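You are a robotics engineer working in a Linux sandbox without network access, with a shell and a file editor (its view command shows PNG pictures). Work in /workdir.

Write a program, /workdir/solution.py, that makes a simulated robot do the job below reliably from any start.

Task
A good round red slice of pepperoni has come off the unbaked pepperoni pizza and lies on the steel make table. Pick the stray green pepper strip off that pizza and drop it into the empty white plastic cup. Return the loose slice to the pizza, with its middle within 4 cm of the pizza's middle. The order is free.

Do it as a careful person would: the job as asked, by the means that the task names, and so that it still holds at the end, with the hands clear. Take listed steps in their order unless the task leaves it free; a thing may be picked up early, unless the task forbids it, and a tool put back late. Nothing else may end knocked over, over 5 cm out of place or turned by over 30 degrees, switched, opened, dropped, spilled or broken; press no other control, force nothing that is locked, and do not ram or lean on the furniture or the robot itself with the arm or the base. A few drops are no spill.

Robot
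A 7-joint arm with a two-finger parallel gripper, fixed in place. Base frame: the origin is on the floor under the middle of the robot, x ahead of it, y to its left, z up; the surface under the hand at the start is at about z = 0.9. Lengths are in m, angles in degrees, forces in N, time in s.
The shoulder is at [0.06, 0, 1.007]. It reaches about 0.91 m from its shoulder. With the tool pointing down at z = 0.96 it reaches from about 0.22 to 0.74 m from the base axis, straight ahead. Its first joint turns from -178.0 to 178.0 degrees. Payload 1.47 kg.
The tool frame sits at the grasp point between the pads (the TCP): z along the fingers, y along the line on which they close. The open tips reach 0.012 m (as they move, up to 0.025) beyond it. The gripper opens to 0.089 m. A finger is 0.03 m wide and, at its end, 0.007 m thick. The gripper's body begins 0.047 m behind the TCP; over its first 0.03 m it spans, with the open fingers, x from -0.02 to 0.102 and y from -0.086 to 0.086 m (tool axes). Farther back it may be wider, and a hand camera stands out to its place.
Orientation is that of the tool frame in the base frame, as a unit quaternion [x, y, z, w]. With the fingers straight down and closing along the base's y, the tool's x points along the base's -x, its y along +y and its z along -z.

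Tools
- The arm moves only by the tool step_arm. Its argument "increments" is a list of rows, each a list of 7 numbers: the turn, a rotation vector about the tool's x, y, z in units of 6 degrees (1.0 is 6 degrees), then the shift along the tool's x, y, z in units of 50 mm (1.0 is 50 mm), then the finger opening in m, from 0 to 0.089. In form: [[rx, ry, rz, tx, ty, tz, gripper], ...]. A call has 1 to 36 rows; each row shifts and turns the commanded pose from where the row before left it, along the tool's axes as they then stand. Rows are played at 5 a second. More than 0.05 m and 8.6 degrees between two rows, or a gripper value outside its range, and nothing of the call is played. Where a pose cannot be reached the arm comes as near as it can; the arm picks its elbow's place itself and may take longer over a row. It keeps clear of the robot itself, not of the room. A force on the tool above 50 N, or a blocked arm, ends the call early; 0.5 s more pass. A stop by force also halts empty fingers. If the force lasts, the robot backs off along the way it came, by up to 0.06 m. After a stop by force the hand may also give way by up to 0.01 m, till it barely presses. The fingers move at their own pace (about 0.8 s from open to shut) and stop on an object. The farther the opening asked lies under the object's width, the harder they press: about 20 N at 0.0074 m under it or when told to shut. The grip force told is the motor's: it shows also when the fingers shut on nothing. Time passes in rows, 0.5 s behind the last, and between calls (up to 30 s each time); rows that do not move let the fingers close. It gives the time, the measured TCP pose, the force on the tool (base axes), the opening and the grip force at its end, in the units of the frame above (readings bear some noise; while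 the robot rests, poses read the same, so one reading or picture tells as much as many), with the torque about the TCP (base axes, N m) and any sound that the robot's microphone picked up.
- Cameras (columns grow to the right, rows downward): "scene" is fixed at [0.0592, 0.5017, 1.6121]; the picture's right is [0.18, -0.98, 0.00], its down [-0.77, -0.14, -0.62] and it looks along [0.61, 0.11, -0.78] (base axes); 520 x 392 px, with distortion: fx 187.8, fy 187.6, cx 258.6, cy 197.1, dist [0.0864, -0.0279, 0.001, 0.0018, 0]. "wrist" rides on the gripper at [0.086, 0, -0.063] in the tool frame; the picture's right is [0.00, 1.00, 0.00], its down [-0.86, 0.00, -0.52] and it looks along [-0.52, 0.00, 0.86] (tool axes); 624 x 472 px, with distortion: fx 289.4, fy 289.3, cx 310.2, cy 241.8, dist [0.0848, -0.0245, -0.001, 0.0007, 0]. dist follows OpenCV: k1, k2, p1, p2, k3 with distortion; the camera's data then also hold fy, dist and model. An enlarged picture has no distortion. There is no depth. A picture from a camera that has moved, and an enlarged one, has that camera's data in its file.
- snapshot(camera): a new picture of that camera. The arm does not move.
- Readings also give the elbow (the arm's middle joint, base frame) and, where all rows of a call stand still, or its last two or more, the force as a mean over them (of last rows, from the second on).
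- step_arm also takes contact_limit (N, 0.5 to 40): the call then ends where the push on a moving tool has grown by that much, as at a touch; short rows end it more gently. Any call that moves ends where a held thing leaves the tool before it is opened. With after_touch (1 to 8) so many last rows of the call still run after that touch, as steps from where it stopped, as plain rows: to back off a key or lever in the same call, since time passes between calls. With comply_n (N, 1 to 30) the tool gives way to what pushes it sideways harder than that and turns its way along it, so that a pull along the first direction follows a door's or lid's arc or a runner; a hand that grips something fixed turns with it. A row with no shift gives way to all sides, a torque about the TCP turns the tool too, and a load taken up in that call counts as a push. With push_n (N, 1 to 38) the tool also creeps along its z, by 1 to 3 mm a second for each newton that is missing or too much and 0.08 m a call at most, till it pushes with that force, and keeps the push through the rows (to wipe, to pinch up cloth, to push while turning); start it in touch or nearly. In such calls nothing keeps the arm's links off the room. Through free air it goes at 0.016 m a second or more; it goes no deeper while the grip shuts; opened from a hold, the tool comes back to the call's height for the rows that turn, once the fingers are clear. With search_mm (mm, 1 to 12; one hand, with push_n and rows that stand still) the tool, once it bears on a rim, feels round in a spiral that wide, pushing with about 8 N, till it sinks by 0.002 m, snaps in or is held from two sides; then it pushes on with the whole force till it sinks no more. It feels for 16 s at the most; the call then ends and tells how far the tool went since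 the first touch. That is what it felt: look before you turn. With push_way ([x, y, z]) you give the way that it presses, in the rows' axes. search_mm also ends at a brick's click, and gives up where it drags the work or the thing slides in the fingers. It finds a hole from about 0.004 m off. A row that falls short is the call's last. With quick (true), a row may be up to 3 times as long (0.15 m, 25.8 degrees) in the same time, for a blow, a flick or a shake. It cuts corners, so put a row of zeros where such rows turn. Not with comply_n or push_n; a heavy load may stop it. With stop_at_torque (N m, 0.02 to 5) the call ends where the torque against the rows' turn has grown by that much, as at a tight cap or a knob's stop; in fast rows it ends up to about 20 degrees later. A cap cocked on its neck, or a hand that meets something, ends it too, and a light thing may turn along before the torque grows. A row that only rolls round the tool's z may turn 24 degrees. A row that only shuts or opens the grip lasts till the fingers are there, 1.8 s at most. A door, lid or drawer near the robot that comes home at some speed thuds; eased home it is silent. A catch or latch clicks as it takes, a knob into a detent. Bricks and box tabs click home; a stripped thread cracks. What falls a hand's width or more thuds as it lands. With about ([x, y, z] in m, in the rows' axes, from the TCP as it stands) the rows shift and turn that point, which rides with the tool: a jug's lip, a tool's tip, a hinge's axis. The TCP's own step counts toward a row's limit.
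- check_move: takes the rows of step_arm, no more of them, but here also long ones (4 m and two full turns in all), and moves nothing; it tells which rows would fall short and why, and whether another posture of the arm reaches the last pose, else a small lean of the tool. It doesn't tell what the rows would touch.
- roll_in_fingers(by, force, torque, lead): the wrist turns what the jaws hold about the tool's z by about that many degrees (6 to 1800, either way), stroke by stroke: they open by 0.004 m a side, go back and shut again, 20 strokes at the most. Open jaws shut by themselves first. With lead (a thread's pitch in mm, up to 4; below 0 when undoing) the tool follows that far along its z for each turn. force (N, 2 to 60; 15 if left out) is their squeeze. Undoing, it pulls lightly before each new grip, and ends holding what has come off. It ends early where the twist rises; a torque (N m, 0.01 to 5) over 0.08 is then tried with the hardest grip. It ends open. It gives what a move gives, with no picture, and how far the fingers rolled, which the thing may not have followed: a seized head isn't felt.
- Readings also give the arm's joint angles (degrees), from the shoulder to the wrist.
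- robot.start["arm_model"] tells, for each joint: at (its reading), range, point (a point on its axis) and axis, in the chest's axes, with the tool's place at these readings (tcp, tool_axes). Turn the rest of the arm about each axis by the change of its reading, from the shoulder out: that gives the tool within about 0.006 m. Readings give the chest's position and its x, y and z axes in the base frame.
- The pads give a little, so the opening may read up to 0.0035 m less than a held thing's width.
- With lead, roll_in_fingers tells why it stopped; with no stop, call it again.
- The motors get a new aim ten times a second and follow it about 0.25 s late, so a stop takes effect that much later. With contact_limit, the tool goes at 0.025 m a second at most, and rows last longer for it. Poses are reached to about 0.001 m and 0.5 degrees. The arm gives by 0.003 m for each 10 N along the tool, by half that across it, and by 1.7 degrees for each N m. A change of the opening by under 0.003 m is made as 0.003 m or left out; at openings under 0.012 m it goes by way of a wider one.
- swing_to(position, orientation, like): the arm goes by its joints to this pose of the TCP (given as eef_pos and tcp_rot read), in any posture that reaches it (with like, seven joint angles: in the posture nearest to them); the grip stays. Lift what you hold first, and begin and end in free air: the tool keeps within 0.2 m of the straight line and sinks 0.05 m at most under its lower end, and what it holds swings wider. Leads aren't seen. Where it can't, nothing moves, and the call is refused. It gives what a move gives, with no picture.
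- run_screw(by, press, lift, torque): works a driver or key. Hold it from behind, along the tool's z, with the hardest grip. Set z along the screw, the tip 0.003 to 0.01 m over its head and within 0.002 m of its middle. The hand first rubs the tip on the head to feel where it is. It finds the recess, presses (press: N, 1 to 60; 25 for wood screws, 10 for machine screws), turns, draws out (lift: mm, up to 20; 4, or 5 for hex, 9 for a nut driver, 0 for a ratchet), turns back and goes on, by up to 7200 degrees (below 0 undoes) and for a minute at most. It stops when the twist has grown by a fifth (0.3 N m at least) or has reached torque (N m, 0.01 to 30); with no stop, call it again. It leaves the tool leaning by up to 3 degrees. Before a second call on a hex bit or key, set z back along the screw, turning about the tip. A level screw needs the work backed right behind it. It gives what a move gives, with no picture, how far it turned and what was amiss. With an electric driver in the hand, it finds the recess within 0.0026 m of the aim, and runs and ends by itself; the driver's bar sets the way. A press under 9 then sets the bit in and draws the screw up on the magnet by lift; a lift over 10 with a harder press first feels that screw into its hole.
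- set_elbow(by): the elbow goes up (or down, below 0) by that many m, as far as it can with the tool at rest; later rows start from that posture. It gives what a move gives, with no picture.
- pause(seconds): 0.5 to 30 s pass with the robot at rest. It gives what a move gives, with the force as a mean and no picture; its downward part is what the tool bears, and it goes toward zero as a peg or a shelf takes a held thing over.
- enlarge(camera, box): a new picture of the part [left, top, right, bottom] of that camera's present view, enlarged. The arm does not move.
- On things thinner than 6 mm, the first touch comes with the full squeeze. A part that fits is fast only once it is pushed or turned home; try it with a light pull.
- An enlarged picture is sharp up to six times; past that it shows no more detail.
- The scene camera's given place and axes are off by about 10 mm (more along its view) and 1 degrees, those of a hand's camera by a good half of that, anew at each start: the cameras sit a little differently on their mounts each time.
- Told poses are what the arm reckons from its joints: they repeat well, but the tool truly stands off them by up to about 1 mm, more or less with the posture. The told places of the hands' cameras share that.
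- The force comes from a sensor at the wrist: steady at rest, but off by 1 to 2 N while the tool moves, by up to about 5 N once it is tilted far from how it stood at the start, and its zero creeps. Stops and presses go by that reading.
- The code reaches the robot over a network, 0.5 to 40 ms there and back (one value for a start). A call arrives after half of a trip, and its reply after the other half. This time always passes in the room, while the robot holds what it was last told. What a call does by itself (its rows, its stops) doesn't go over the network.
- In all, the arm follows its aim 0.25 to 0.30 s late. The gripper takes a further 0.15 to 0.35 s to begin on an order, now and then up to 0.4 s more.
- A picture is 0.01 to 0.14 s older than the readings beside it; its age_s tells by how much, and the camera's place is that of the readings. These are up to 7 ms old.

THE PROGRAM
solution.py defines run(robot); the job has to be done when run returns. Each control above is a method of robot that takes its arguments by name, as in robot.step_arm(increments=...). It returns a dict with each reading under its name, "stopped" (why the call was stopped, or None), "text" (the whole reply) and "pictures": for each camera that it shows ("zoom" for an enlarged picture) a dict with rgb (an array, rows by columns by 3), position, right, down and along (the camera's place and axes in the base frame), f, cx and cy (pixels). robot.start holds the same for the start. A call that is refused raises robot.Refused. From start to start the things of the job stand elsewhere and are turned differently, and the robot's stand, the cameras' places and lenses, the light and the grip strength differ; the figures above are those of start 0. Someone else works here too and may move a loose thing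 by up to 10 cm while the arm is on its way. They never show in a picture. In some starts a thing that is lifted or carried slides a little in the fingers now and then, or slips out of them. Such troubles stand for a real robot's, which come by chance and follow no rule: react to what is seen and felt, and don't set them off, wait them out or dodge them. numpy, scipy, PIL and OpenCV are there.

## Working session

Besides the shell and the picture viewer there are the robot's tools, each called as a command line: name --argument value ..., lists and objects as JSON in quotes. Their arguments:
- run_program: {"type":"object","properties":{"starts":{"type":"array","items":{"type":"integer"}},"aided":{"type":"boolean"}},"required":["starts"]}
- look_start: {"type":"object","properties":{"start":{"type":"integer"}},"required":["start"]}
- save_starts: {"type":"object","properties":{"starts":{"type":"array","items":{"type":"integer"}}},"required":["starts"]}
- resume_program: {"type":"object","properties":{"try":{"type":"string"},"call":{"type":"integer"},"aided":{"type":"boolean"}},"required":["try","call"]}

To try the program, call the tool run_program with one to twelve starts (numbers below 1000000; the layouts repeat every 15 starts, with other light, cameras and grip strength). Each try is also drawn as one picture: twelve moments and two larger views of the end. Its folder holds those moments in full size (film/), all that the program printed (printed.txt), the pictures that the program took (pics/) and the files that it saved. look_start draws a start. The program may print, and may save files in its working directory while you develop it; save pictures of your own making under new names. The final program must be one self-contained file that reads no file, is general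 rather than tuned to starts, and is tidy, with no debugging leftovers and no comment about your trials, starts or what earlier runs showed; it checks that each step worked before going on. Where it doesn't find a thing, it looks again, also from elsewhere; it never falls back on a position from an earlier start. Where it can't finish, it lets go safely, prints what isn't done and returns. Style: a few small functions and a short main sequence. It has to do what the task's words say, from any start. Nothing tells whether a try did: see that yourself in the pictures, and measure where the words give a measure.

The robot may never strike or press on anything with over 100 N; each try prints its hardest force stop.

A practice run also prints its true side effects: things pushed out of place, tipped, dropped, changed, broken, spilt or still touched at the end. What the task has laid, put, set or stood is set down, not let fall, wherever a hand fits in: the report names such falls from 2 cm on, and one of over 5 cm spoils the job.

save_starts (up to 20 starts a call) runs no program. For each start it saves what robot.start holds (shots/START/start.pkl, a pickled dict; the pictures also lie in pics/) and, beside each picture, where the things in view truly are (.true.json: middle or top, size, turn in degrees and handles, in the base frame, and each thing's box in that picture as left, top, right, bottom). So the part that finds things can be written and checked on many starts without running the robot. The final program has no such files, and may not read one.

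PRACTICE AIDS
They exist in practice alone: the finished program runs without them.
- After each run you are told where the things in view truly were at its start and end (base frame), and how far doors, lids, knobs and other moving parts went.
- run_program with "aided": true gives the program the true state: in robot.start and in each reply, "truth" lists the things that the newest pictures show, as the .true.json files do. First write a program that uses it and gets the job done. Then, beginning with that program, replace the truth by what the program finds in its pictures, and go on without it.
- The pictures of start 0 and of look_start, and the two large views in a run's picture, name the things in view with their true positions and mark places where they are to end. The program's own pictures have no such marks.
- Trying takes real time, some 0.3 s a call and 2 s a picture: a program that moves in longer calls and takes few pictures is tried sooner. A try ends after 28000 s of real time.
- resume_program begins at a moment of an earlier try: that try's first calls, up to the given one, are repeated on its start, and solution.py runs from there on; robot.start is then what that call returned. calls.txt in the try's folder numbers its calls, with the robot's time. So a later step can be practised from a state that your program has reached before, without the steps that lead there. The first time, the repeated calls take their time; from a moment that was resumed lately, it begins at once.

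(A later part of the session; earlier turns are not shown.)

run_program --starts '[306,307,310,311]'

```text
start 306: the program ran to its end; ended at 1505 s after 546 calls; force stops 0; side effects: none; picture: runs/043_start306/film.png
truly, at the start (base frame, m): green pepper strip middle [0.204, 0.402, 0.916], turned -51.0 degrees; cheese cup middle [0.696, 0.294, 0.945], turned 83.0 degrees; pepperoni slice middle [0.53, 0.182, 0.901], turned 17.0 degrees; unbaked pepperoni pizza middle [0.208, 0.477, 0.909], turned 20.0 degrees; pizza screen middle [0.208, 0.477, 0.902], turned -45.0 degrees
truly, at the end (base frame, m): green pepper strip middle [0.657, 0.264, 0.904], turned 171.0 degrees; cheese cup middle [0.745, 0.289, 0.945], turned 75.0 degrees; pepperoni slice middle [0.209, 0.476, 0.916], turned 45.0 degrees; unbaked pepperoni pizza middle [0.207, 0.476, 0.909], turned 19.0 degrees; pizza screen middle [0.208, 0.477, 0.902], turned -45.0 degrees; make table right drawer middle [0.326, 0.397, 0.764], slid to 0.0 (shut 0.0, open 0.343); infrared thermometer middle [0.517, 0.555, 0.916], turned 155.0 degrees; infrared thermometer button middle [0.526, 0.574, 0.935], slid to -0.0 (shut 0.0, open 0.002)
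truly, parts that move: make table right drawer slides from 0 (shut) to 343 (open) mm: 0 at the start, 0 to 0 on the way, 0 at the end; infrared thermometer button slides from 0 (shut) to 2 (open) mm: -0 at the start, -0 to -0 on the way, -0 at the end; takeaway wing box lid turns from 0 (shut) to 150 (open) degrees: -0 at the start, -0 to -0 on the way, -0 at the end; ticket print button slides from 0 (shut) to 2 (open) mm: -0 at the start, -0 to -0 on the way, -0 at the end; ticket printer lid turns from 0 (shut) to 88 (open) degrees: -0 at the start, -0 to -0 on the way, -0 at the end; make table left drawer slides from 0 (shut) to 343 (open) mm: 0 at the start, 0 to 0 on the way, 0 at the end
Not done: the pepper strip is not in the cup (it could not be taken up and kept in the fingers).

start 307: the program ran to its end; ended at 445 s after 221 calls; force stops 1, the hardest at 50 N; side effects: none; picture: runs/043_start307/film.png
truly, at the start (base frame, m): green pepper strip middle [0.321, 0.421, 0.916], turned -51.0 degrees; cheese cup middle [0.51, 0.147, 0.945], turned -138.0 degrees; pepperoni slice middle [0.582, 0.271, 0.901], turned 12.0 degrees; unbaked pepperoni pizza middle [0.324, 0.496, 0.909], turned 20.0 degrees
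truly, at the end (base frame, m): cheese cup middle [0.504, 0.137, 0.945], turned -138.0 degrees; pepperoni slice middle [0.326, 0.497, 0.916], turned 47.0 degrees; unbaked pepperoni pizza middle [0.324, 0.496, 0.909], turned 20.0 degrees; pizza screen middle [0.324, 0.496, 0.902], turned -45.0 degrees; infrared thermometer middle [0.634, 0.574, 0.916], turned 155.0 degrees
truly, parts that move: make table right drawer slides from 0 (shut) to 343 (open) mm: 0 at the start, 0 to 0 on the way, 0 at the end; takeaway wing box lid turns from 0 (shut) to 150 (open) degrees: -0 at the start, -0 to -0 on the way, -0 at the end; infrared thermometer button slides from 0 (shut) to 2 (open) mm: -0 at the start, -0 to -0 on the way, -0 at the end

start 310: the program ran to its end; ended at 592 s after 320 calls; force stops 0; side effects: none; picture: runs/043_start310/film.png
truly, at the start (base frame, m): green pepper strip middle [0.323, 0.419, 0.916], turned -51.0 degrees; cheese cup middle [0.746, 0.304, 0.945], turned 8.0 degrees; pepperoni slice middle [0.571, 0.183, 0.901], turned 106.0 degrees; unbaked pepperoni pizza middle [0.326, 0.494, 0.909], turned 20.0 degrees
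truly, at the end (base frame, m): green pepper strip middle [0.74, 0.365, 0.904], turned -163.0 degrees; cheese cup middle [0.745, 0.299, 0.945], turned 8.0 degrees; pepperoni slice middle [0.327, 0.493, 0.916], turned 149.0 degrees; unbaked pepperoni pizza middle [0.325, 0.492, 0.909], turned 19.0 degrees; pizza screen middle [0.326, 0.494, 0.902], turned -45.0 degrees; infrared thermometer middle [0.636, 0.572, 0.916], turned 155.0 degrees
truly, parts that move: make table right drawer slides from 0 (shut) to 343 (open) mm: 0 at the start, 0 to 0 on the way, 0 at the end; takeaway wing box lid turns from 0 (shut) to 150 (open) degrees: -0 at the start, -0 to -0 on the way, -0 at the end; ticket print button slides from 0 (shut) to 2 (open) mm: -0 at the start, -0 to -0 on the way, -0 at the end; infrared thermometer button slides from 0 (shut) to 2 (open) mm: -0 at the start, -0 to -0 on the way, -0 at the end; probe thermometer button slides from 0 (shut) to 2 (open) mm: -0 at the start, -0 to -0 on the way, -0 at the end
Not done: the pepper strip is not in the cup (it could not be taken up and kept in the fingers).

start 311: the program ran to its end; ended at 423 s after 224 calls; force stops 0; side effects: none; picture: runs/043_start311/film.png
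truly, at the start (base frame, m): green pepper strip middle [0.167, 0.365, 0.916], turned -51.0 degrees; cheese cup middle [0.396, 0.273, 0.945], turned -152.0 degrees; pepperoni slice middle [0.525, 0.165, 0.901], turned -160.0 degrees; unbaked pepperoni pizza middle [0.17, 0.439, 0.909], turned 20.0 degrees; pizza screen middle [0.17, 0.439, 0.902], turned -45.0 degrees
truly, at the end (base frame, m): cheese cup middle [0.4, 0.27, 0.945], turned -152.0 degrees; pepperoni slice middle [0.163, 0.454, 0.916], turned -101.0 degrees; unbaked pepperoni pizza middle [0.162, 0.451, 0.909], turned 20.0 degrees; pizza screen middle [0.17, 0.439, 0.902], turned -45.0 degrees; infrared thermometer middle [0.48, 0.517, 0.916], turned 155.0 degrees; infrared thermometer button middle [0.488, 0.536, 0.935], slid to -0.0 (shut 0.0, open 0.002); sauce spreading ladle middle [0.163, 0.825, 0.915], turned -37.0 degrees
truly, parts that move: make table right drawer slides from 0 (shut) to 343 (open) mm: 0 at the start, 0 to 0 on the way, 0 at the end; infrared thermometer button slides from 0 (shut) to 2 (open) mm: -0 at the start, -0 to -0 on the way, -0 at the end; takeaway wing box lid turns from 0 (shut) to 150 (open) degrees: -0 at the start, -0 to -0 on the way, -0 at the end; ticket print button slides from 0 (shut) to 2 (open) mm: -0 at the start, -0 to -0 on the way, -0 at the end; ticket printer lid turns from 0 (shut) to 88 (open) degrees: -0 at the start, -0 to -0 on the way, -0 at the end; make table left drawer slides from 0 (shut) to 343 (open) mm: 0 at the start, 0 to 0 on the way, 0 at the end
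```

```bash
cd /workdir && cat main.py
```

```text
"""Put the stray pepper strip into the cup, and the loose pepperoni slice back on the pizza."""
from collections import namedtuple
from itertools import product

import cv2
import numpy as np
from scipy import ndimage
from scipy.spatial.transform import Rotation as Rot

TABLE_Z = 0.9
PIZZA_R, PIZZA_TOP = 0.143, TABLE_Z + 0.015
CUP_R, CUP_TOP = 0.05, TABLE_Z + 0.09
SLICE_R = 0.022
CLEAR_Z = CUP_TOP + 0.04                        # fingertip height that clears the cup
VIEW_Z, SURVEY_Z = TABLE_Z + 0.2, TABLE_Z + 0.33
VIEW_LEAN = 31                                  # at this lean the hand camera looks straight down
OPEN = 0.089
GENTLE, FIRMER = 0.004, 0.005                   # how far the slice is squeezed; more would crease it
FAINT = 0.35                                    # empty fingers read less grip force than this
CORNER = 25                                     # at this tilt only a corner of each fingertip comes down
UNDER_RIM = 14                                  # at this tilt the fingertips reach the cup's foot
OPEN_TIP = np.array([0.012, 0.0475, 0.0125])    # the edge of an open fingertip that the hand camera sees
LIKELY, SURE = 0.38, 0.65                       # scores for a guess and for a confirmed find
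FRONT = 100                                     # the arm is free to swing this far to either side
TWISTS = range(-160, 161, 10)
TRIES = 14

Find = namedtuple("Find", "at score yaw cells", defaults=[1.0, 0.0, None])
Grasp = namedtuple("Grasp", "twist tilt shift gap cost")


class Stuck(Exception):
    """A step of the job cannot be done."""


def wrap(angle):
    return (angle + 180) % 360 - 180


def distance(a, b):
    return np.linalg.norm(np.asarray(a)[..., :2] - np.asarray(b)[:2], axis=-1)


def heading(origin, point):
    return np.degrees(np.arctan2(point[1] - origin[1], point[0] - origin[0]))


def above(point, z):
    return np.array([point[0], point[1], z])


def away_from(centre, point, least):
    """The point, moved level and straight away from centre until it is at least that far from it."""
    bearing = np.radians(heading(centre, point))
    return point + max(least - distance(point, centre), 0) * np.array([np.cos(bearing), np.sin(bearing), 0])


# ---------------------------------------------------------------- cameras

def axes(cam):
    return np.array([cam["right"], cam["down"], cam["along"]], float)


def project(cam, points):
    """Pixel columns and rows of points in the base frame."""
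    x, y, depth = np.moveaxis((points - cam["position"]) @ axes(cam).T, -1, 0)
    x, y = x / np.maximum(depth, 1e-3), y / np.maximum(depth, 1e-3)
    k1, k2, p1, p2, _ = cam["dist"]
    r2 = x * x + y * y
    bend = 1 + k1 * r2 + k2 * r2 * r2
    u = cam["cx"] + cam["f"] * (x * bend + 2 * p1 * x * y + p2 * (r2 + 2 * x * x))
    v = cam["cy"] + cam["fy"] * (y * bend + 2 * p2 * x * y + p1 * (r2 + 2 * y * y))
    return np.where(r2 < 3, u, -9), v


def sight_line(cam, u, v):
    """The unit direction in which a pixel looks."""
    lens = np.array([[cam["f"], 0, cam["cx"]], [0, cam["fy"], cam["cy"]], [0, 0, 1]])
    ray = np.append(cv2.undistortPoints(np.float32([[[u, v]]]), lens, np.array(cam["dist"], float)), 1)
    return ray @ axes(cam) / np.linalg.norm(ray)


def log_colour(cam):
    return np.log(cv2.GaussianBlur(cam["rgb"].astype(np.float32), (0, 0), 0.8) + 8)


def colour_cast(cam):
    """The tint that a camera gives to grey things."""
    logs = log_colour(cam).reshape(-1, 3)
    tints = (logs - logs[:, 1:2])[(logs[:, 1] > 4) & (logs[:, 1] < 5.4)]
    cast = np.zeros(3, np.float32)
    for spread in (0.3, 0.15, 0.08):
        near = np.abs(tints - cast).max(axis=1) < spread
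        if near.any():
            cast = np.median(tints[near], axis=0)
    return cast


def mount_error(cam, tcp, rot):
    """How far the hand camera is off its told place (tool axes), from where it sees the open fingertips."""
    dark = cv2.GaussianBlur(cam["rgb"], (0, 0), 1).max(axis=2) < 45
    labels = ndimage.label(ndimage.binary_opening(dark, np.ones((7, 7))))[0]
    across, offsets = [], []
    for side in (-1, 1):
        tip = tcp + rot.apply(OPEN_TIP * [1, side, 1])
        left, top = np.int32(project(cam, tip)) - [65, 45]
        window = labels[top:top + 115, left:left + 130]
        finger = window == np.bincount(window.ravel(), minlength=2)[1:].argmax() + 1
        row = finger[:-4].any(axis=1).argmax()
        columns = np.flatnonzero(finger[row + 4])
        if row == 0 or not 15 < len(columns) < 45:
            return None
        ray = sight_line(cam, left + columns.mean(), top + row)
        across.append(np.eye(3) - np.outer(ray, ray))
        offsets.append(across[-1] @ (tip - cam["position"]))
    error = np.linalg.solve(sum(across), sum(offsets))
    misfit = np.linalg.norm(across[0] @ error - offsets[0])
    return rot.inv().apply(error) if misfit < 0.003 and np.linalg.norm(error) < 0.03 else None


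class Plan:
    """A picture redrawn as a square map of the level plane at height z, sorted by colour."""

    def __init__(self, cam, centre, half, z):
        self.res = max(0.001, half / 250)
        steps = np.arange(-round(half / self.res), round(half / self.res) + 1) * self.res
        self.xy = np.stack(np.meshgrid(centre[0] + steps, centre[1] + steps, indexing="ij"), axis=-1)
        u, v = np.float32(project(cam, np.dstack([self.xy, np.full(self.xy.shape[:2], z)])))
        logs = cv2.remap(log_colour(cam) - cam["cast"], u, v, cv2.INTER_LINEAR, borderMode=cv2.BORDER_REPLICATE)
        rows, columns = cam["rgb"].shape[:2]
        self.inside = (u >= 0) & (u < columns - 1) & (v >= 0) & (v < rows - 1)
        self.light = logs[..., 1]
        r, b = logs[..., 0] - self.light, logs[..., 2] - self.light
        self.greenness = -(r + b) / 2
        self.lit = self.inside & (logs.max(axis=2) > 3.85)
        self.red = self.inside & (r + 0.6 * b > 0.2) & (self.lit | (r > 0.35))
        self.green = self.inside & (r < -0.17) & (b < -0.15)
        self.dough = self.lit & (b < -0.09) & (r > -0.06) & (r < 0.6) & ~self.red
        self.grey = self.lit & (np.abs(r) < 0.15) & (np.abs(b) < 0.15)

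    def offsets(self, radius):
        """A square kernel's cells as complex offsets from its middle."""
        steps = np.arange(-int(radius / self.res) - 1, int(radius / self.res) + 2) * self.res
        return steps[:, None] + 1j * steps

    def share(self, mask, inner, outer):
        """For every place, the mean of mask over a ring around it."""
        radius = np.abs(self.offsets(outer))
        ring = (radius >= inner) & (radius <= outer)
        return correlate(mask, ring / ring.sum())

    def sign(self, mask):
        """1 where mask holds, -1 where something else shows, 0 where nothing is seen."""
        return np.float32(mask) - (self.lit & ~mask)

    def peak(self, score, near, span, z):
        """The best-scoring place within span of near, if it scores well enough."""
        score = score * (distance(self.xy, near) < span)
        best = np.unravel_index(score.argmax(), score.shape)
        if score[best] < LIKELY:
            return None
        summit = (score > score[best] - 0.01) & (distance(self.xy, self.xy[best]) < 0.03)
        return Find(above(self.xy[summit].mean(axis=0), z), score[best])


def correlate(image, kernel):
    return cv2.filter2D(np.float32(image), -1, np.float32(kernel), borderType=cv2.BORDER_CONSTANT)


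# ---------------------------------------------------------------- finding things

def find_pizza(cam, near, span):
    """A disc of dough of the pizza's size with red on it."""
    plan = Plan(cam, near, span + PIZZA_R + 0.03, PIZZA_TOP)
    food = plan.sign(plan.dough | plan.red)
    outline = plan.share(food, PIZZA_R - 0.025, PIZZA_R) - plan.share(food, PIZZA_R, PIZZA_R + 0.025)
    seen, red, dough = (plan.share(mask, 0, 0.12) for mask in (plan.lit, plan.red, plan.dough))
    topped = (red > 0.1 * seen) & (dough > 0.4 * seen) & (red + dough > 0.85 * seen) & (seen > 0.4)
    return plan.peak(0.6 * outline * topped, near, span, PIZZA_TOP)


def find_cup(cam, near, span):
    """A white circular rim at the cup's height, with no filling in it and no spot of glare."""
    plan = Plan(cam, near, span + CUP_R + 0.02, CUP_TOP)
    light = cv2.GaussianBlur(plan.light, (0, 0), 1)
    slope = np.gradient(light, axis=0) + 1j * np.gradient(light, axis=1)
    edges = slope ** 2 / (np.abs(slope) ** 2 + (8 * plan.res) ** 2) * plan.inside
    offsets = plan.offsets(CUP_R + 0.006)
    ring = np.exp(-((np.abs(offsets) - CUP_R + 0.001) / 0.002) ** 2)
    ring = ring / ring.sum() * np.exp(2j * np.angle(offsets))
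    rim = correlate(edges.real, ring.real) + correlate(edges.imag, ring.imag)
    white = plan.share(plan.grey, CUP_R - 0.006, CUP_R - 0.001)
    filled = plan.share(plan.lit & ~plan.grey & ~plan.green, 0, CUP_R - 0.004)
    lit_light = plan.light * plan.lit
    inner, outer = (plan.share(lit_light, *band) / (plan.share(plan.lit, *band) + 1e-3)
                    for band in ((0, CUP_R - 0.02), (CUP_R - 0.006, CUP_R - 0.001)))
    score = rim / np.maximum(white, 0.7) - 2 * np.maximum(inner - outer - 0.08, 0)
    return plan.peak(score * (white > 0.5) * (filled < 0.15), near, span, CUP_TOP)


def find_bare_slice(cam, near, span):
    """A red disc of the slice's size that lies on the bare steel."""
    plan = Plan(cam, near, span + 0.05, TABLE_Z + 0.003)
    red, dough = (plan.share(mask, SLICE_R + 0.01, SLICE_R + 0.025) for mask in (plan.red, plan.dough))
    disc = plan.share(plan.sign(plan.red), 0, SLICE_R)
    return plan.peak(disc * (red < 0.1) * (dough < 0.45), near, span, TABLE_Z)


def find_strip(cam, near, span):
    """A thin green thing of the strip's length, with its direction and the height of what it lies on."""
    plan = Plan(cam, near, span + 0.04, min(near[2], PIZZA_TOP) + 0.004)
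    labels, count = ndimage.label(ndimage.binary_opening(plan.green, np.ones([round(0.003 / plan.res)] * 2)))
    found = []
    for label in range(1, count + 1):
        cells = np.float32(plan.xy[labels == label])
        centre, size, angle = cv2.minAreaRect(cells)
        thin = len(cells) * plan.res ** 2 < 0.013 * max(size) and min(size) < 0.028
        if thin and 0.04 < max(size) < 0.085 and distance(centre, near) < span:
            on_pizza = (plan.dough | plan.red)[distance(plan.xy, centre) < 0.03].mean() > 0.35
            yaw = angle + 90 * (size[1] > size[0])
            found.append(Find(above(centre, PIZZA_TOP if on_pizza else TABLE_Z), yaw=yaw, cells=cells))
    return min(found, key=lambda strip: distance(strip.at, near), default=None)


def strip_in_cup(cam, cup):
    plan = Plan(cam, cup, CUP_R, TABLE_Z + 0.008)
    floor = cv2.GaussianBlur(plan.greenness, (0, 0), 1.5)[distance(plan.xy, cup) < CUP_R - 0.008]
    return np.percentile(floor, 98) - np.median(floor) > 0.1


def crust(pizza):
    """The square millimetres along the pizza's edge."""
    cells = np.mgrid[-PIZZA_R:PIZZA_R:0.001, -PIZZA_R:PIZZA_R:0.001].reshape(2, -1).T
    return pizza[:2] + cells[np.abs(np.linalg.norm(cells, axis=1) - PIZZA_R + 0.02) < 0.02]


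class Toppings:
    """The pattern of the pizza's own pepperoni: it tells the pizza's middle in a close view, and an added slice."""

    def __init__(self, cam, centre):
        plan, pattern = self.chart(cam, centre)
        self.pattern = pattern * (distance(plan.xy, centre) < PIZZA_R - 0.01)
        self.centre = centre

    @staticmethod
    def chart(cam, centre):
        plan = Plan(cam, centre, 0.2, PIZZA_TOP + 0.002)
        return plan, np.float32(plan.red - 0.3 * plan.dough)

    def match(self, cam, span):
        """The map of a picture, the pattern laid on it where it fits best, and the pizza's middle if it does fit."""
        plan, image = self.chart(cam, self.centre)
        middle, allowed = len(image) // 2, distance(plan.xy, self.centre) < span

        def fit(angle):
            turned = cv2.warpAffine(self.pattern, cv2.getRotationMatrix2D((middle, middle), angle, 1), image.shape)
            return correlate(image, turned) * allowed, turned

        score, turned = max(map(fit, range(-44, 45, 2)), key=lambda result: result[0].max())
        best = np.unravel_index(score.argmax(), score.shape)
        known = ndimage.shift(turned, np.subtract(best, middle), order=0)
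        likeness = score[best] / (np.linalg.norm(known[plan.lit]) * np.linalg.norm(image[known != 0]) + 1e-6)
        return plan, known, above(plan.xy[best], PIZZA_TOP) if likeness > SURE else None

    def find_added(self, cam, near, span):
        """A lone red patch on or against the pizza that is no part of the pattern, with the height it rests at."""
        plan, known, centre = self.match(cam, 0.02)
        if centre is None:
            return None
        new, out = ndimage.binary_opening(plan.red & (known < 0.3), iterations=2), distance(plan.xy, centre)
        added, disc = plan.share(new, 0, SLICE_R), plan.share(plan.sign(plan.red), 0, SLICE_R)
        floor = plan.share(plan.red & (out > PIZZA_R), SLICE_R + 0.008, SLICE_R + 0.025)
        possible = (added > 0.15) & (out < PIZZA_R + 0.03) & (floor < 0.06)
        seen = plan.peak((1 + added + disc / 2) / 2.4 * possible, near, span + 0.015, PIZZA_TOP + 0.002)
        if seen is None:
            return None
        ray = seen.at - cam["position"]
        place = seen.at + ray / ray[2] * (min(near[2], PIZZA_TOP) - PIZZA_TOP)
        rest = np.interp(distance(place, centre), [PIZZA_R, PIZZA_R + 0.024], [PIZZA_TOP, TABLE_Z])
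        return Find(above(place, rest), seen.score)

    def raised(self, cam, place):
        """The square millimetres of the pizza that stand higher than a slice lying at place."""
        plan, known, centre = self.match(cam, 0.02)
        if centre is None or place[2] < PIZZA_TOP:
            return crust(self.centre)
        return plan.xy[ndimage.binary_opening(known > 0.5, iterations=6)]

    def find_slice(self, cam, near, span):
        """The loose slice, wherever it lies."""
        bare = find_bare_slice(cam, near, span)
        if bare and distance(bare.at, self.centre) > PIZZA_R + 0.024:
            return bare
        return self.find_added(cam, near, span)


# ---------------------------------------------------------------- the hand

def tips(tilt):
    """The lowest point between the half-shut fingertips, in the tool frame."""
    return np.array([-0.012 * tilt / CORNER, 0, 0.024])


class Hand:
    """Steers the fingertips by place and three angles: twist about the fingers, lean of the fingers
    away from the shoulder, and tilt of the fingers toward the hand camera's side."""

    def __init__(self, robot):
        self.robot, self.now = robot, robot.start
        self.shoulder = np.add(self.now["chest position"], self.now["arm_model"]["point"][0])
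        self.twist, self.lean, self.tilt, self.gap = self.now["joint angles"][6], 0, 0, OPEN
        self.sync()
        self.home = self.last_touch = self.pos
        self.casts = {name: colour_cast(cam) for name, cam in self.now["pictures"].items()}
< truncated lines 316-364 >
...go(self, goal, angles=None, step=0.035, **limits):
        """Move straight to goal; False if something stops the hand or it loses what it holds."""
        angles = angles or (self.twist, self.least_lean(goal), self.tilt)
        for _ in range(TRIES):
            stop = self.play(self.rows_to(goal, angles, step), **limits)
            if not (stop and "left the tool" in stop and self.holding()):
                break
        return not stop

    def rise(self, by, **how):
        return self.go(self.pos + [0, 0, by], (self.twist, self.lean, self.tilt), **how)

    def travel(self, goal, twist=0, lean=None, tilt=0):
        """Go to a place up in the air, rising clear of the cup first."""
        risen = self.pos[2] > CLEAR_Z - 0.005 or self.go(above(self.pos, CLEAR_Z))
        return risen and self.go(goal, (twist, self.least_lean(goal) if lean is None else lean, tilt))

    def touch(self):
        """Sink gently onto the pizza or the steel; True if the fingertips meet something."""
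        self.last_touch = self.pos
        near, past = above(self.pos, PIZZA_TOP + 0.005), above(self.pos, TABLE_Z - 0.008)
        return not (self.go(near, contact_limit=3) and self.go(past, step=0.0005, contact_limit=2))

    def grip(self, gap):
        if gap != self.gap:
            self.gap = gap
            self.play([[0, 0, 0, 0, 0, 0, gap]])

    def release(self):
        self.grip(min(self.now["finger_gap"] + 0.012, OPEN))

    def settle(self, seconds):
        self.now = self.robot.pause(seconds=seconds)

    def holding(self):
        """Whether the fingers press on something; a faint reading is taken again, as the pinches are light."""
        if self.gap > 2 * SLICE_R:
            return False
        if self.now["gripper_force"] < FAINT:
            self.settle(0.5)
        return self.now["gripper_force"] > FAINT

    def calibrated(self, reply, camera):
        """A picture with its colour cast, and with the hand camera's place put right."""
        cam = dict(reply["pictures"][camera], cast=self.casts[camera])
        if camera == "wrist":
            rot = Rot.from_quat(self.now["tcp_rot"])
            error = mount_error(cam, self.now["eef_pos"], rot) if self.gap == OPEN else None
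            if error is not None:
                self.mount_errors.append(error)
            if self.mount_errors:
                cam["position"] = cam["position"] + rot.apply(np.median(self.mount_errors, axis=0))
        return cam

    def look(self, camera="wrist"):
        self.view = self.calibrated(self.robot.snapshot(camera=camera), camera)
        return self.view

    def look_down(self, place):
        """A picture from straight above a place, or from as near to that as the arm reaches."""
        reach = distance(place, self.shoulder)
        stand = self.shoulder + (place - self.shoulder) * np.clip(reach - 0.03, 0.34, 0.745) / reach
        self.travel(above(stand, VIEW_Z), lean=VIEW_LEAN)
        if not self.holding():
            self.grip(OPEN)
        return self.look()

    def surveys(self, around):
        """Sets of wide views: the first ones, then new ones from high up on both sides of a place."""
        yield self.first_views
        for bearing in np.clip(heading(self.shoulder, around) + np.array([-30, 0, -60, 30]), -FRONT, FRONT):
            out = Rot.from_euler("Z", bearing, degrees=True).apply([0.52, 0, 0])
            self.travel(above(self.shoulder + out, SURVEY_Z), lean=VIEW_LEAN)
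            yield [self.look("scene"), self.look("wrist")]


# ---------------------------------------------------------------- the job

def guesses(hand, find, around, hints):
    """Places where a thing may be: the hints, then clear sightings in wide views, then the doubtful ones."""
    yield from hints
    pool = []
    for views in hand.surveys(around):
        found = [find(cam, around, 0.65) for cam in views]
        pool += [guess for guess in found if guess and hand.reaches(guess.at)]
        pool.sort(key=lambda guess: guess.score)
        while pool and pool[-1].score > SURE:
            yield pool.pop().at
    yield from (guess.at for guess in reversed(pool))


def seek(hand, name, find, around, *hints, past=None):
    """Look down on one likely place after another, past the cup's rim, until the thing is seen under the camera."""
    for guess in guesses(hand, find, around, hints):
        for _ in range(3):
            seen = find(hand.look_down(guess if past is None else away_from(past, guess, 2 * CUP_R)), guess, 0.2)
            if seen is None:
                break
            if distance(seen.at, guess) > 0.04:
                guess = seen.at
            elif seen.score > SURE:
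                return seen
            else:
                break
    raise Stuck(f"the {name} was not found")


def clearance(hand, route, cup, twist, tilt=0):
    """The least room between the low hand and the cup along a route, up to what is enough."""
    room, body = 0.02, ([-0.02 - 0.03 * tilt / CORNER, -0.086], [0.102, 0.086])
    for start, end in zip(route, route[1:]):
        for place in np.linspace(start, end, 12):
            if place[2] < CUP_TOP:
                offset = hand.frame(place, twist).inv().apply(cup - place)[:2]
                room = min(room, distance(offset, np.clip(offset, *body)) - CUP_R)
    return room


def choose_grasp(hand, grasps, route, cup, failed, raised=()):
    """The grasp, if any, that spares the cup, keeps the tips off raised places and differs from those that failed."""
    def cost(grasp):
        turn = hand.frame(route[0], grasp.twist).as_matrix()
        aimed = np.add(route, grasp.shift * turn[:, 0])
        x, y = np.abs((np.reshape(raised, (-1, 2)) - aimed[0, :2]) @ turn[:2, :2]).T
        underfoot = np.sum((x < (0.0065 if grasp.tilt else 0.017)) & (np.abs(y - grasp.gap / 2) < 0.008))
        repeats = sum(distance(place, route[0]) < 0.02 and abs(grasp.twist - tried.twist) < 15
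                      and grasp.tilt == tried.tilt for place, tried in failed)
        room = clearance(hand, aimed, cup, grasp.twist, grasp.tilt)
        return room < 0.005, grasp.cost + underfoot + 20 * repeats - 2000 * room

    grasp = min(grasps, key=cost)
    if cost(grasp)[0]:
        return None
    failed.append((route[0], grasp))
    return grasp


def straddle(hand, find, thing, grasp):
    """Stand the fingertips down on both sides of a flat thing, after a close look that it is still there."""
    shift = hand.frame(thing.at, grasp.twist).apply([grasp.shift, 0, 0])
    if not hand.travel(above(thing.at + shift, CLEAR_Z), grasp.twist, tilt=grasp.tilt):
        return False
    hand.grip(grasp.gap)
    if not hand.go(thing.at + shift + [0, 0, 0.02], contact_limit=5):
        return False
    seen = find(hand.look(), thing.at, 0.02)
    if seen is None or abs(wrap(2 * (seen.yaw - thing.yaw))) > 50:
        return False
    return hand.go(above(seen.at + shift, hand.pos[2])) and hand.touch()


def draw_out(hand, spot, cup):
    """Lean the shut fingertips in under the cup's rim, press on a spot of a thing and slide it into the open."""
    spot = away_from(cup, spot, CUP_R + 0.012)
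    outside = away_from(cup, spot, distance(spot, cup) + 0.055)
    twist = np.clip(wrap(heading(hand.shoulder, spot) - heading(cup, spot)), min(TWISTS), max(TWISTS))
    tilt = -UNDER_RIM - hand.least_lean(spot) * np.cos(np.radians(twist))
    if hand.travel(above(outside, CLEAR_Z), twist, tilt=tilt):
        hand.grip(0.003)
        if hand.go(above(spot, PIZZA_TOP + 0.005), contact_limit=5) and hand.touch():
            hand.go(above(outside, hand.pos[2] - 0.0005), contact_limit=6)


def set_down(hand):
    """Lay what the fingers hold on whatever is under them, and open them a little."""
    if hand.holding():
        hand.touch()
        hand.rise(0.001)
    hand.release()


def strip_grasps(hand, strip):
    """Grasps across the strip; the askew ones turn it as the fingers shut, or take it by its ends."""
    along = heading(hand.shoulder, strip.at) - strip.yaw
    for end, skew, shift in product((0, 180), range(-75, 91, 15), (0, -0.012, 0.012)):
        twist, gap = wrap(along + end + skew), 0.036 + 0.036 * abs(np.sin(np.radians(skew)))
        if abs(twist) <= max(TWISTS):
            yield Grasp(twist, 0, shift, gap, skew ** 2 / 60 + abs(twist) / 30 + 800 * abs(shift))


def pick_strip(hand, strip, grasp):
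    if not straddle(hand, find_strip, strip, grasp):
        return False
    hand.rise(0.0015 + (grasp.gap - 0.036) / 8)     # the fingertips reach farther as they shut
    hand.grip(0.0133)
    if hand.now["gripper_force"] < 3:               # the strip lies on its narrow side
        hand.grip(0.005)
    return hand.rise(0.02, step=0.01) and hand.holding()


def drop_strip(hand, cup):
    """Carry the strip over the cup, see that the cup is still there, and open the fingers inside it."""
    hand.travel(above(cup, CLEAR_Z))
    if not hand.holding():
        return
    seen = find_cup(hand.look(), cup, 0.15)
    if seen is None or seen.score < 0.5 or distance(seen.at, cup) > 0.02:
        seen = seek(hand, "cup", find_cup, cup, cup)
    if hand.travel(above(seen.at, CLEAR_Z)):
        depth = np.interp(hand.lean, [0, 30], [0.04, 0.015])
        hand.rise(CUP_TOP - depth - CLEAR_Z, contact_limit=3)
        hand.release()
    elif hand.holding():
        raise Stuck("the hand did not get over the cup")


def bin_strip(hand, pizza, cup):
    """Get the strip into the cup, and tell where the cup then stands."""
    hints, failed = [pizza], []
    for _ in range(TRIES):
        strip = seek(hand, "pepper strip", find_strip, pizza, *hints, past=cup)
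        hints = [strip.at, pizza]
        raised = crust(pizza) if distance(strip.at, pizza) > PIZZA_R else ()
        grasp = choose_grasp(hand, strip_grasps(hand, strip), [strip.at] * 2, cup, failed, raised)
        if grasp is None:
            draw_out(hand, above(max(strip.cells, key=lambda cell: distance(cell, cup)), TABLE_Z), cup)
        elif pick_strip(hand, strip, grasp):
            drop_strip(hand, cup)
            hints = [hand.pos, (hand.pos + strip.at) / 2] + hints
            cup = seek(hand, "cup", find_cup, pizza, cup).at
            if strip_in_cup(hand.view, cup):
                return cup
    raise Stuck("it could not be taken up and kept in the fingers")


def plan_route(hand, start, pizza, cup):
    """A low route for the slice, straight or round either side of the cup; over the cup only if none has room."""
    aside = np.cross(pizza - start, [0, 0, 1])
    aside *= 0.17 * np.sign(aside @ (cup - hand.shoulder)) / np.linalg.norm(aside)
    for height, via in ((0.012, []), (0.027, [cup + aside]), (0.012, [cup - aside])):
        route = [above(place, PIZZA_TOP + height) for place in (start, *via, pizza)]
        if max(clearance(hand, route, cup, twist) for twist in TWISTS) > 0.008:
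            return route
    return [route[0], above(start, CLEAR_Z), above(pizza, CLEAR_Z), route[-1]]


def slice_grasps(hand, route):
    """Pinches across the slice, best with the bulky camera side of the hand toward the pizza."""
    start = route[0]
    facing = heading(hand.shoulder, start) - heading(start, route[-1]) if hand.least_lean(start) == 0 else 0
    for twist, (tilt, shift, cost) in product(TWISTS, ((0, 0, 0), (0, -0.007, 6), (0, 0.007, 6), (CORNER, 0, 10))):
        if tilt == 0 or abs(twist) <= 110:
            yield Grasp(twist, tilt, shift, 2 * SLICE_R + 0.008, cost + abs(wrap(twist - facing)) / 30)


def carry_slice(hand, route, toppings, squeeze):
    """Pinch the slice lightly by its edges and take it to the pizza's middle, as long as it stays in the fingers."""
    hand.grip(2 * SLICE_R - squeeze)
    hand.settle(1)
    if not (hand.rise(route[0][2] - hand.pos[2], step=0.005) and hand.holding()):
        return
    for place in route[1:]:
        if not (hand.go(place, step=0.02) and hand.holding()):
            return
    centre = toppings.match(hand.look(), 0.13)[2]
    if centre is not None and distance(centre, hand.pos) > 0.006:
        hand.go(above(centre, hand.pos[2]), step=0.02)


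def cup_in_way(hand, route, cup, earlier):
    """Whether the cup has shifted into the route since an earlier picture of the fixed camera."""
    before, after = find_cup(earlier, cup, 0.06), find_cup(hand.look("scene"), cup, 0.16)
    if not (before and after) or min(before.score, after.score) < 0.6 or distance(before.at, after.at) < 0.02:
        return False
    return clearance(hand, route, cup + after.at - before.at, hand.twist, hand.tilt) < 0.01


def return_slice(hand, pizza, cup):
    """Get the loose slice to the middle of the pizza."""
    toppings, hints, failed = None, [], []
    for setbacks in range(TRIES):
        pizza = seek(hand, "pizza", find_pizza, pizza, pizza).at
        toppings = toppings or Toppings(hand.view, pizza)
        toppings.centre = pizza
        laid = toppings.find_added(hand.view, pizza, 0.2)
        if laid and distance(laid.at, pizza) < 0.028:
            return
        scene = hand.look("scene")
        loose = seek(hand, "loose slice", toppings.find_slice, pizza, *([laid.at] if laid else []), *hints, past=cup)
        route = plan_route(hand, loose.at, pizza, cup)
        grasp = choose_grasp(hand, slice_grasps(hand, route), route, cup, failed, toppings.raised(hand.view, loose.at))
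        if grasp is None:
            draw_out(hand, loose.at, cup)
        if grasp and straddle(hand, toppings.find_slice, loose, grasp) and not cup_in_way(hand, route, cup, scene):
            carry_slice(hand, route, toppings, GENTLE if setbacks < 2 else FIRMER)
            set_down(hand)
            hints = [hand.pos, loose.at]
        else:
            cup, hints = seek(hand, "cup", find_cup, pizza, cup).at, [loose.at]
    raise Stuck("it could not be taken up and kept in the fingers")


def let_go(hand):
    """Put anything still held back where it was taken from, and lift the hand clear."""
    if hand.holding():
        hand.travel(above(hand.last_touch, CLEAR_Z))
    set_down(hand)
    hand.travel(above(hand.pos, VIEW_Z), hand.twist)


def attempt(hand, aim, step, *places):
    """Run a step; if it cannot be finished, say so and let go safely."""
    try:
        return step(hand, *places)
    except (Stuck, hand.robot.Refused) as trouble:
        print(f"Not done: {aim} ({trouble}).")
        let_go(hand)
        return None


def locate(hand):
    pizza = seek(hand, "pizza", find_pizza, hand.home).at
    return pizza, seek(hand, "cup", find_cup, pizza).at


def run(robot):
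    hand = Hand(robot)
    places = attempt(hand, "neither the strip nor the slice was moved", locate)
    if places:
        pizza, cup = places
        filled_cup = attempt(hand, "the pepper strip is not in the cup", bin_strip, pizza, cup)
        cup = cup if filled_cup is None else filled_cup
        attempt(hand, "the slice is not in the middle of the pizza", return_slice, pizza, cup)
```

```bash
cd /workdir && cat force_foot.py shim.py; cat ev6.py; python3 ev6.py 043 | head -150
```

```text
_drop = drop_strip
_count = [0]
TRIES = 40
def drop_strip(hand, cup):
    _count[0] += 1
    if _count[0] > 6:
        return _drop(hand, cup)
    rng = np.random.default_rng(int(cup[0] * 1e6) + _count[0])
    if _count[0] == 1: _count.append(heading(cup, hand.pos))
    a = np.radians(_count[1] + rng.uniform(-50, 70))
    out = np.array([np.cos(a), np.sin(a), 0])
    spot = above(cup + 0.062 * out, TABLE_Z)
    twist = np.clip(wrap(heading(hand.shoulder, spot) - heading(cup, spot)), -160, 160)
    if _count[0] % 2:
        hand.travel(above(cup + 0.066 * out, CLEAR_Z), np.clip(wrap(twist + 90), -160, 160))
        hand.grip(0.04)
        _log("RELEASE high")
    else:
        hand.travel(above(cup + 0.15 * out, CLEAR_Z), np.clip(wrap(twist + rng.choice([-90, 90, 60, -60])), -160, 160))
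        set_down(hand)
        tilt = -20 - hand.least_lean(spot) * np.cos(np.radians(twist))
        hand.travel(above(cup + 0.19 * out, CLEAR_Z), twist, tilt=tilt)
        hand.grip(0.012)
        hand.touch(); hand.rise(0.0007)
        hand.go(above(cup + 0.066 * out, hand.pos[2]), step=0.01)
        hand.go(above(cup + 0.1 * out, 0.93))
        _log("RELEASE pushed")


def _log(*a):
    open("trace.txt", "a").write(" ".join(str(x) for x in a) + "\n")
def _r(x):
    if isinstance(x, Find): return f"{np.round(x.at,3).tolist()} s{x.score:.2f} y{x.yaw:.0f}"
    if isinstance(x, Grasp): return f"tw{x.twist:.0f} ti{x.tilt} sh{x.shift*1000:.0f} g{x.gap*1000:.0f}"
    if isinstance(x, np.ndarray): return np.round(x, 3).tolist()
    if isinstance(x, (list, tuple)): return [_r(y) for y in x]
    return x
_play = Hand.play
def _p(self, rows, **k):
    s = _play(self, rows, **k); n = self.now
    tip = n["eef_pos"] + Rot.from_quat(n["tcp_rot"]).apply(tips(self.tilt))
    _log(f"  t{n['clock']:.0f} n{len(rows)}", np.round(tip, 4).tolist(), f"tw{self.twist:.0f} l{self.lean:.0f} g{n['finger_gap']*1000:.1f}/{self.gap*1000:.1f} f{n['gripper_force']} Fz{n['force'][2]}", (s or "")[:40])
    return s
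Hand.play = _p
def _wrap(owner, name):
    f = owner[name] if isinstance(owner, dict) else getattr(owner, name)
    def g(*a, **k):
        r = f(*a, **k)
        _log(name, a[1] if name == "seek" else "", _r(r[2] if name == "match" else r))
        return r
    if isinstance(owner, dict): owner[name] = g
    else: setattr(owner, name, g)
for _n in ("find_pizza", "find_cup", "find_strip", "strip_in_cup", "seek", "straddle", "pick_strip", "choose_grasp", "carry_slice", "cup_in_way", "draw_out"):
    _wrap(globals(), _n)
_wrap(Toppings, "find_added"); _wrap(Toppings, "find_slice")
import sys,glob,re,numpy as np
for d in sorted(glob.glob(f'runs/{sys.argv[1]}_*')):
    out=[];cup=c0=None
    for l in open(d+'/trace.txt'):
        v=lambda: np.array(eval(l[l.index('['):l.index(']')+1]))
        if l.startswith('seek cup'):
            cup=v(); c0=cup if c0 is None else c0
        if l.startswith(('seek pepper','seek loose')): out.append('d%.0f'%(np.linalg.norm((v()-cup)[:2])*1000))
        if l.startswith('draw_out'): out.append('DRAW')
        if l.startswith('pick_strip'): out.append('P'+l.split()[-1][0])
        if l.startswith('carry_slice'): out.append('C')
        if l.startswith('RELEASE'): out.append('|'+l.split()[1][0])
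        if l.startswith('strip_in_cup  True'): out.append('INCUP')
        if 'out of reach' in l: out.append('oor')
    print(d[5:],' '.join(out),'cupmoved%.0f'%(np.linalg.norm(cup-c0)*1000), open(d+'/printed.txt').read()[-200:].strip())
043_start306 d504 PT |h d168 PT |p d70 PF d40 DRAW d41 DRAW d41 DRAW d42 DRAW d42 DRAW d44 DRAW d45 DRAW d46 DRAW d46 DRAW d46 DRAW d47 DRAW d48 DRAW d49 DRAW d49 DRAW d49 DRAW d50 DRAW d50 DRAW d50 DRAW d52 DRAW d52 DRAW d53 DRAW d54 DRAW d55 DRAW d57 DRAW d57 DRAW d57 DRAW d58 DRAW d59 DRAW d58 DRAW d59 DRAW d59 DRAW d58 DRAW d58 DRAW d59 DRAW d59 DRAW d59 DRAW d60 DRAW d212 C d239 C cupmoved12 Not done: the pepper strip is not in the cup (it could not be taken up and kept in the fingers).
043_start307 d333 PT |h d127 PT |p d70 PT |h d133 PT |p d73 PT |h d135 PT |p d86 PT INCUP d152 C cupmoved10 
043_start310 d437 PT |h d58 DRAW d56 DRAW d58 DRAW d59 DRAW d59 DRAW d59 DRAW d59 DRAW d60 DRAW d60 DRAW d62 DRAW d64 PF d63 oor DRAW d62 oor DRAW d62 oor DRAW d62 oor DRAW d63 oor DRAW d62 oor DRAW d62 oor DRAW d62 oor DRAW d63 PF d63 oor DRAW d63 oor DRAW d63 oor DRAW d63 oor DRAW d62 oor DRAW d63 oor DRAW d63 oor DRAW d63 oor DRAW d64 PF d63 oor DRAW d63 oor DRAW d64 PF d63 oor DRAW d62 oor DRAW d61 oor DRAW d63 oor DRAW d64 PF d63 oor DRAW d63 oor DRAW d216 C cupmoved4 Not done: the pepper strip is not in the cup (it could not be taken up and kept in the fingers).
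043_start311 d249 PT |h d107 PT |p d128 PT |h d148 PT |p d131 PT |h d111 PT |p d80 PT INCUP d160 C cupmoved6 
```

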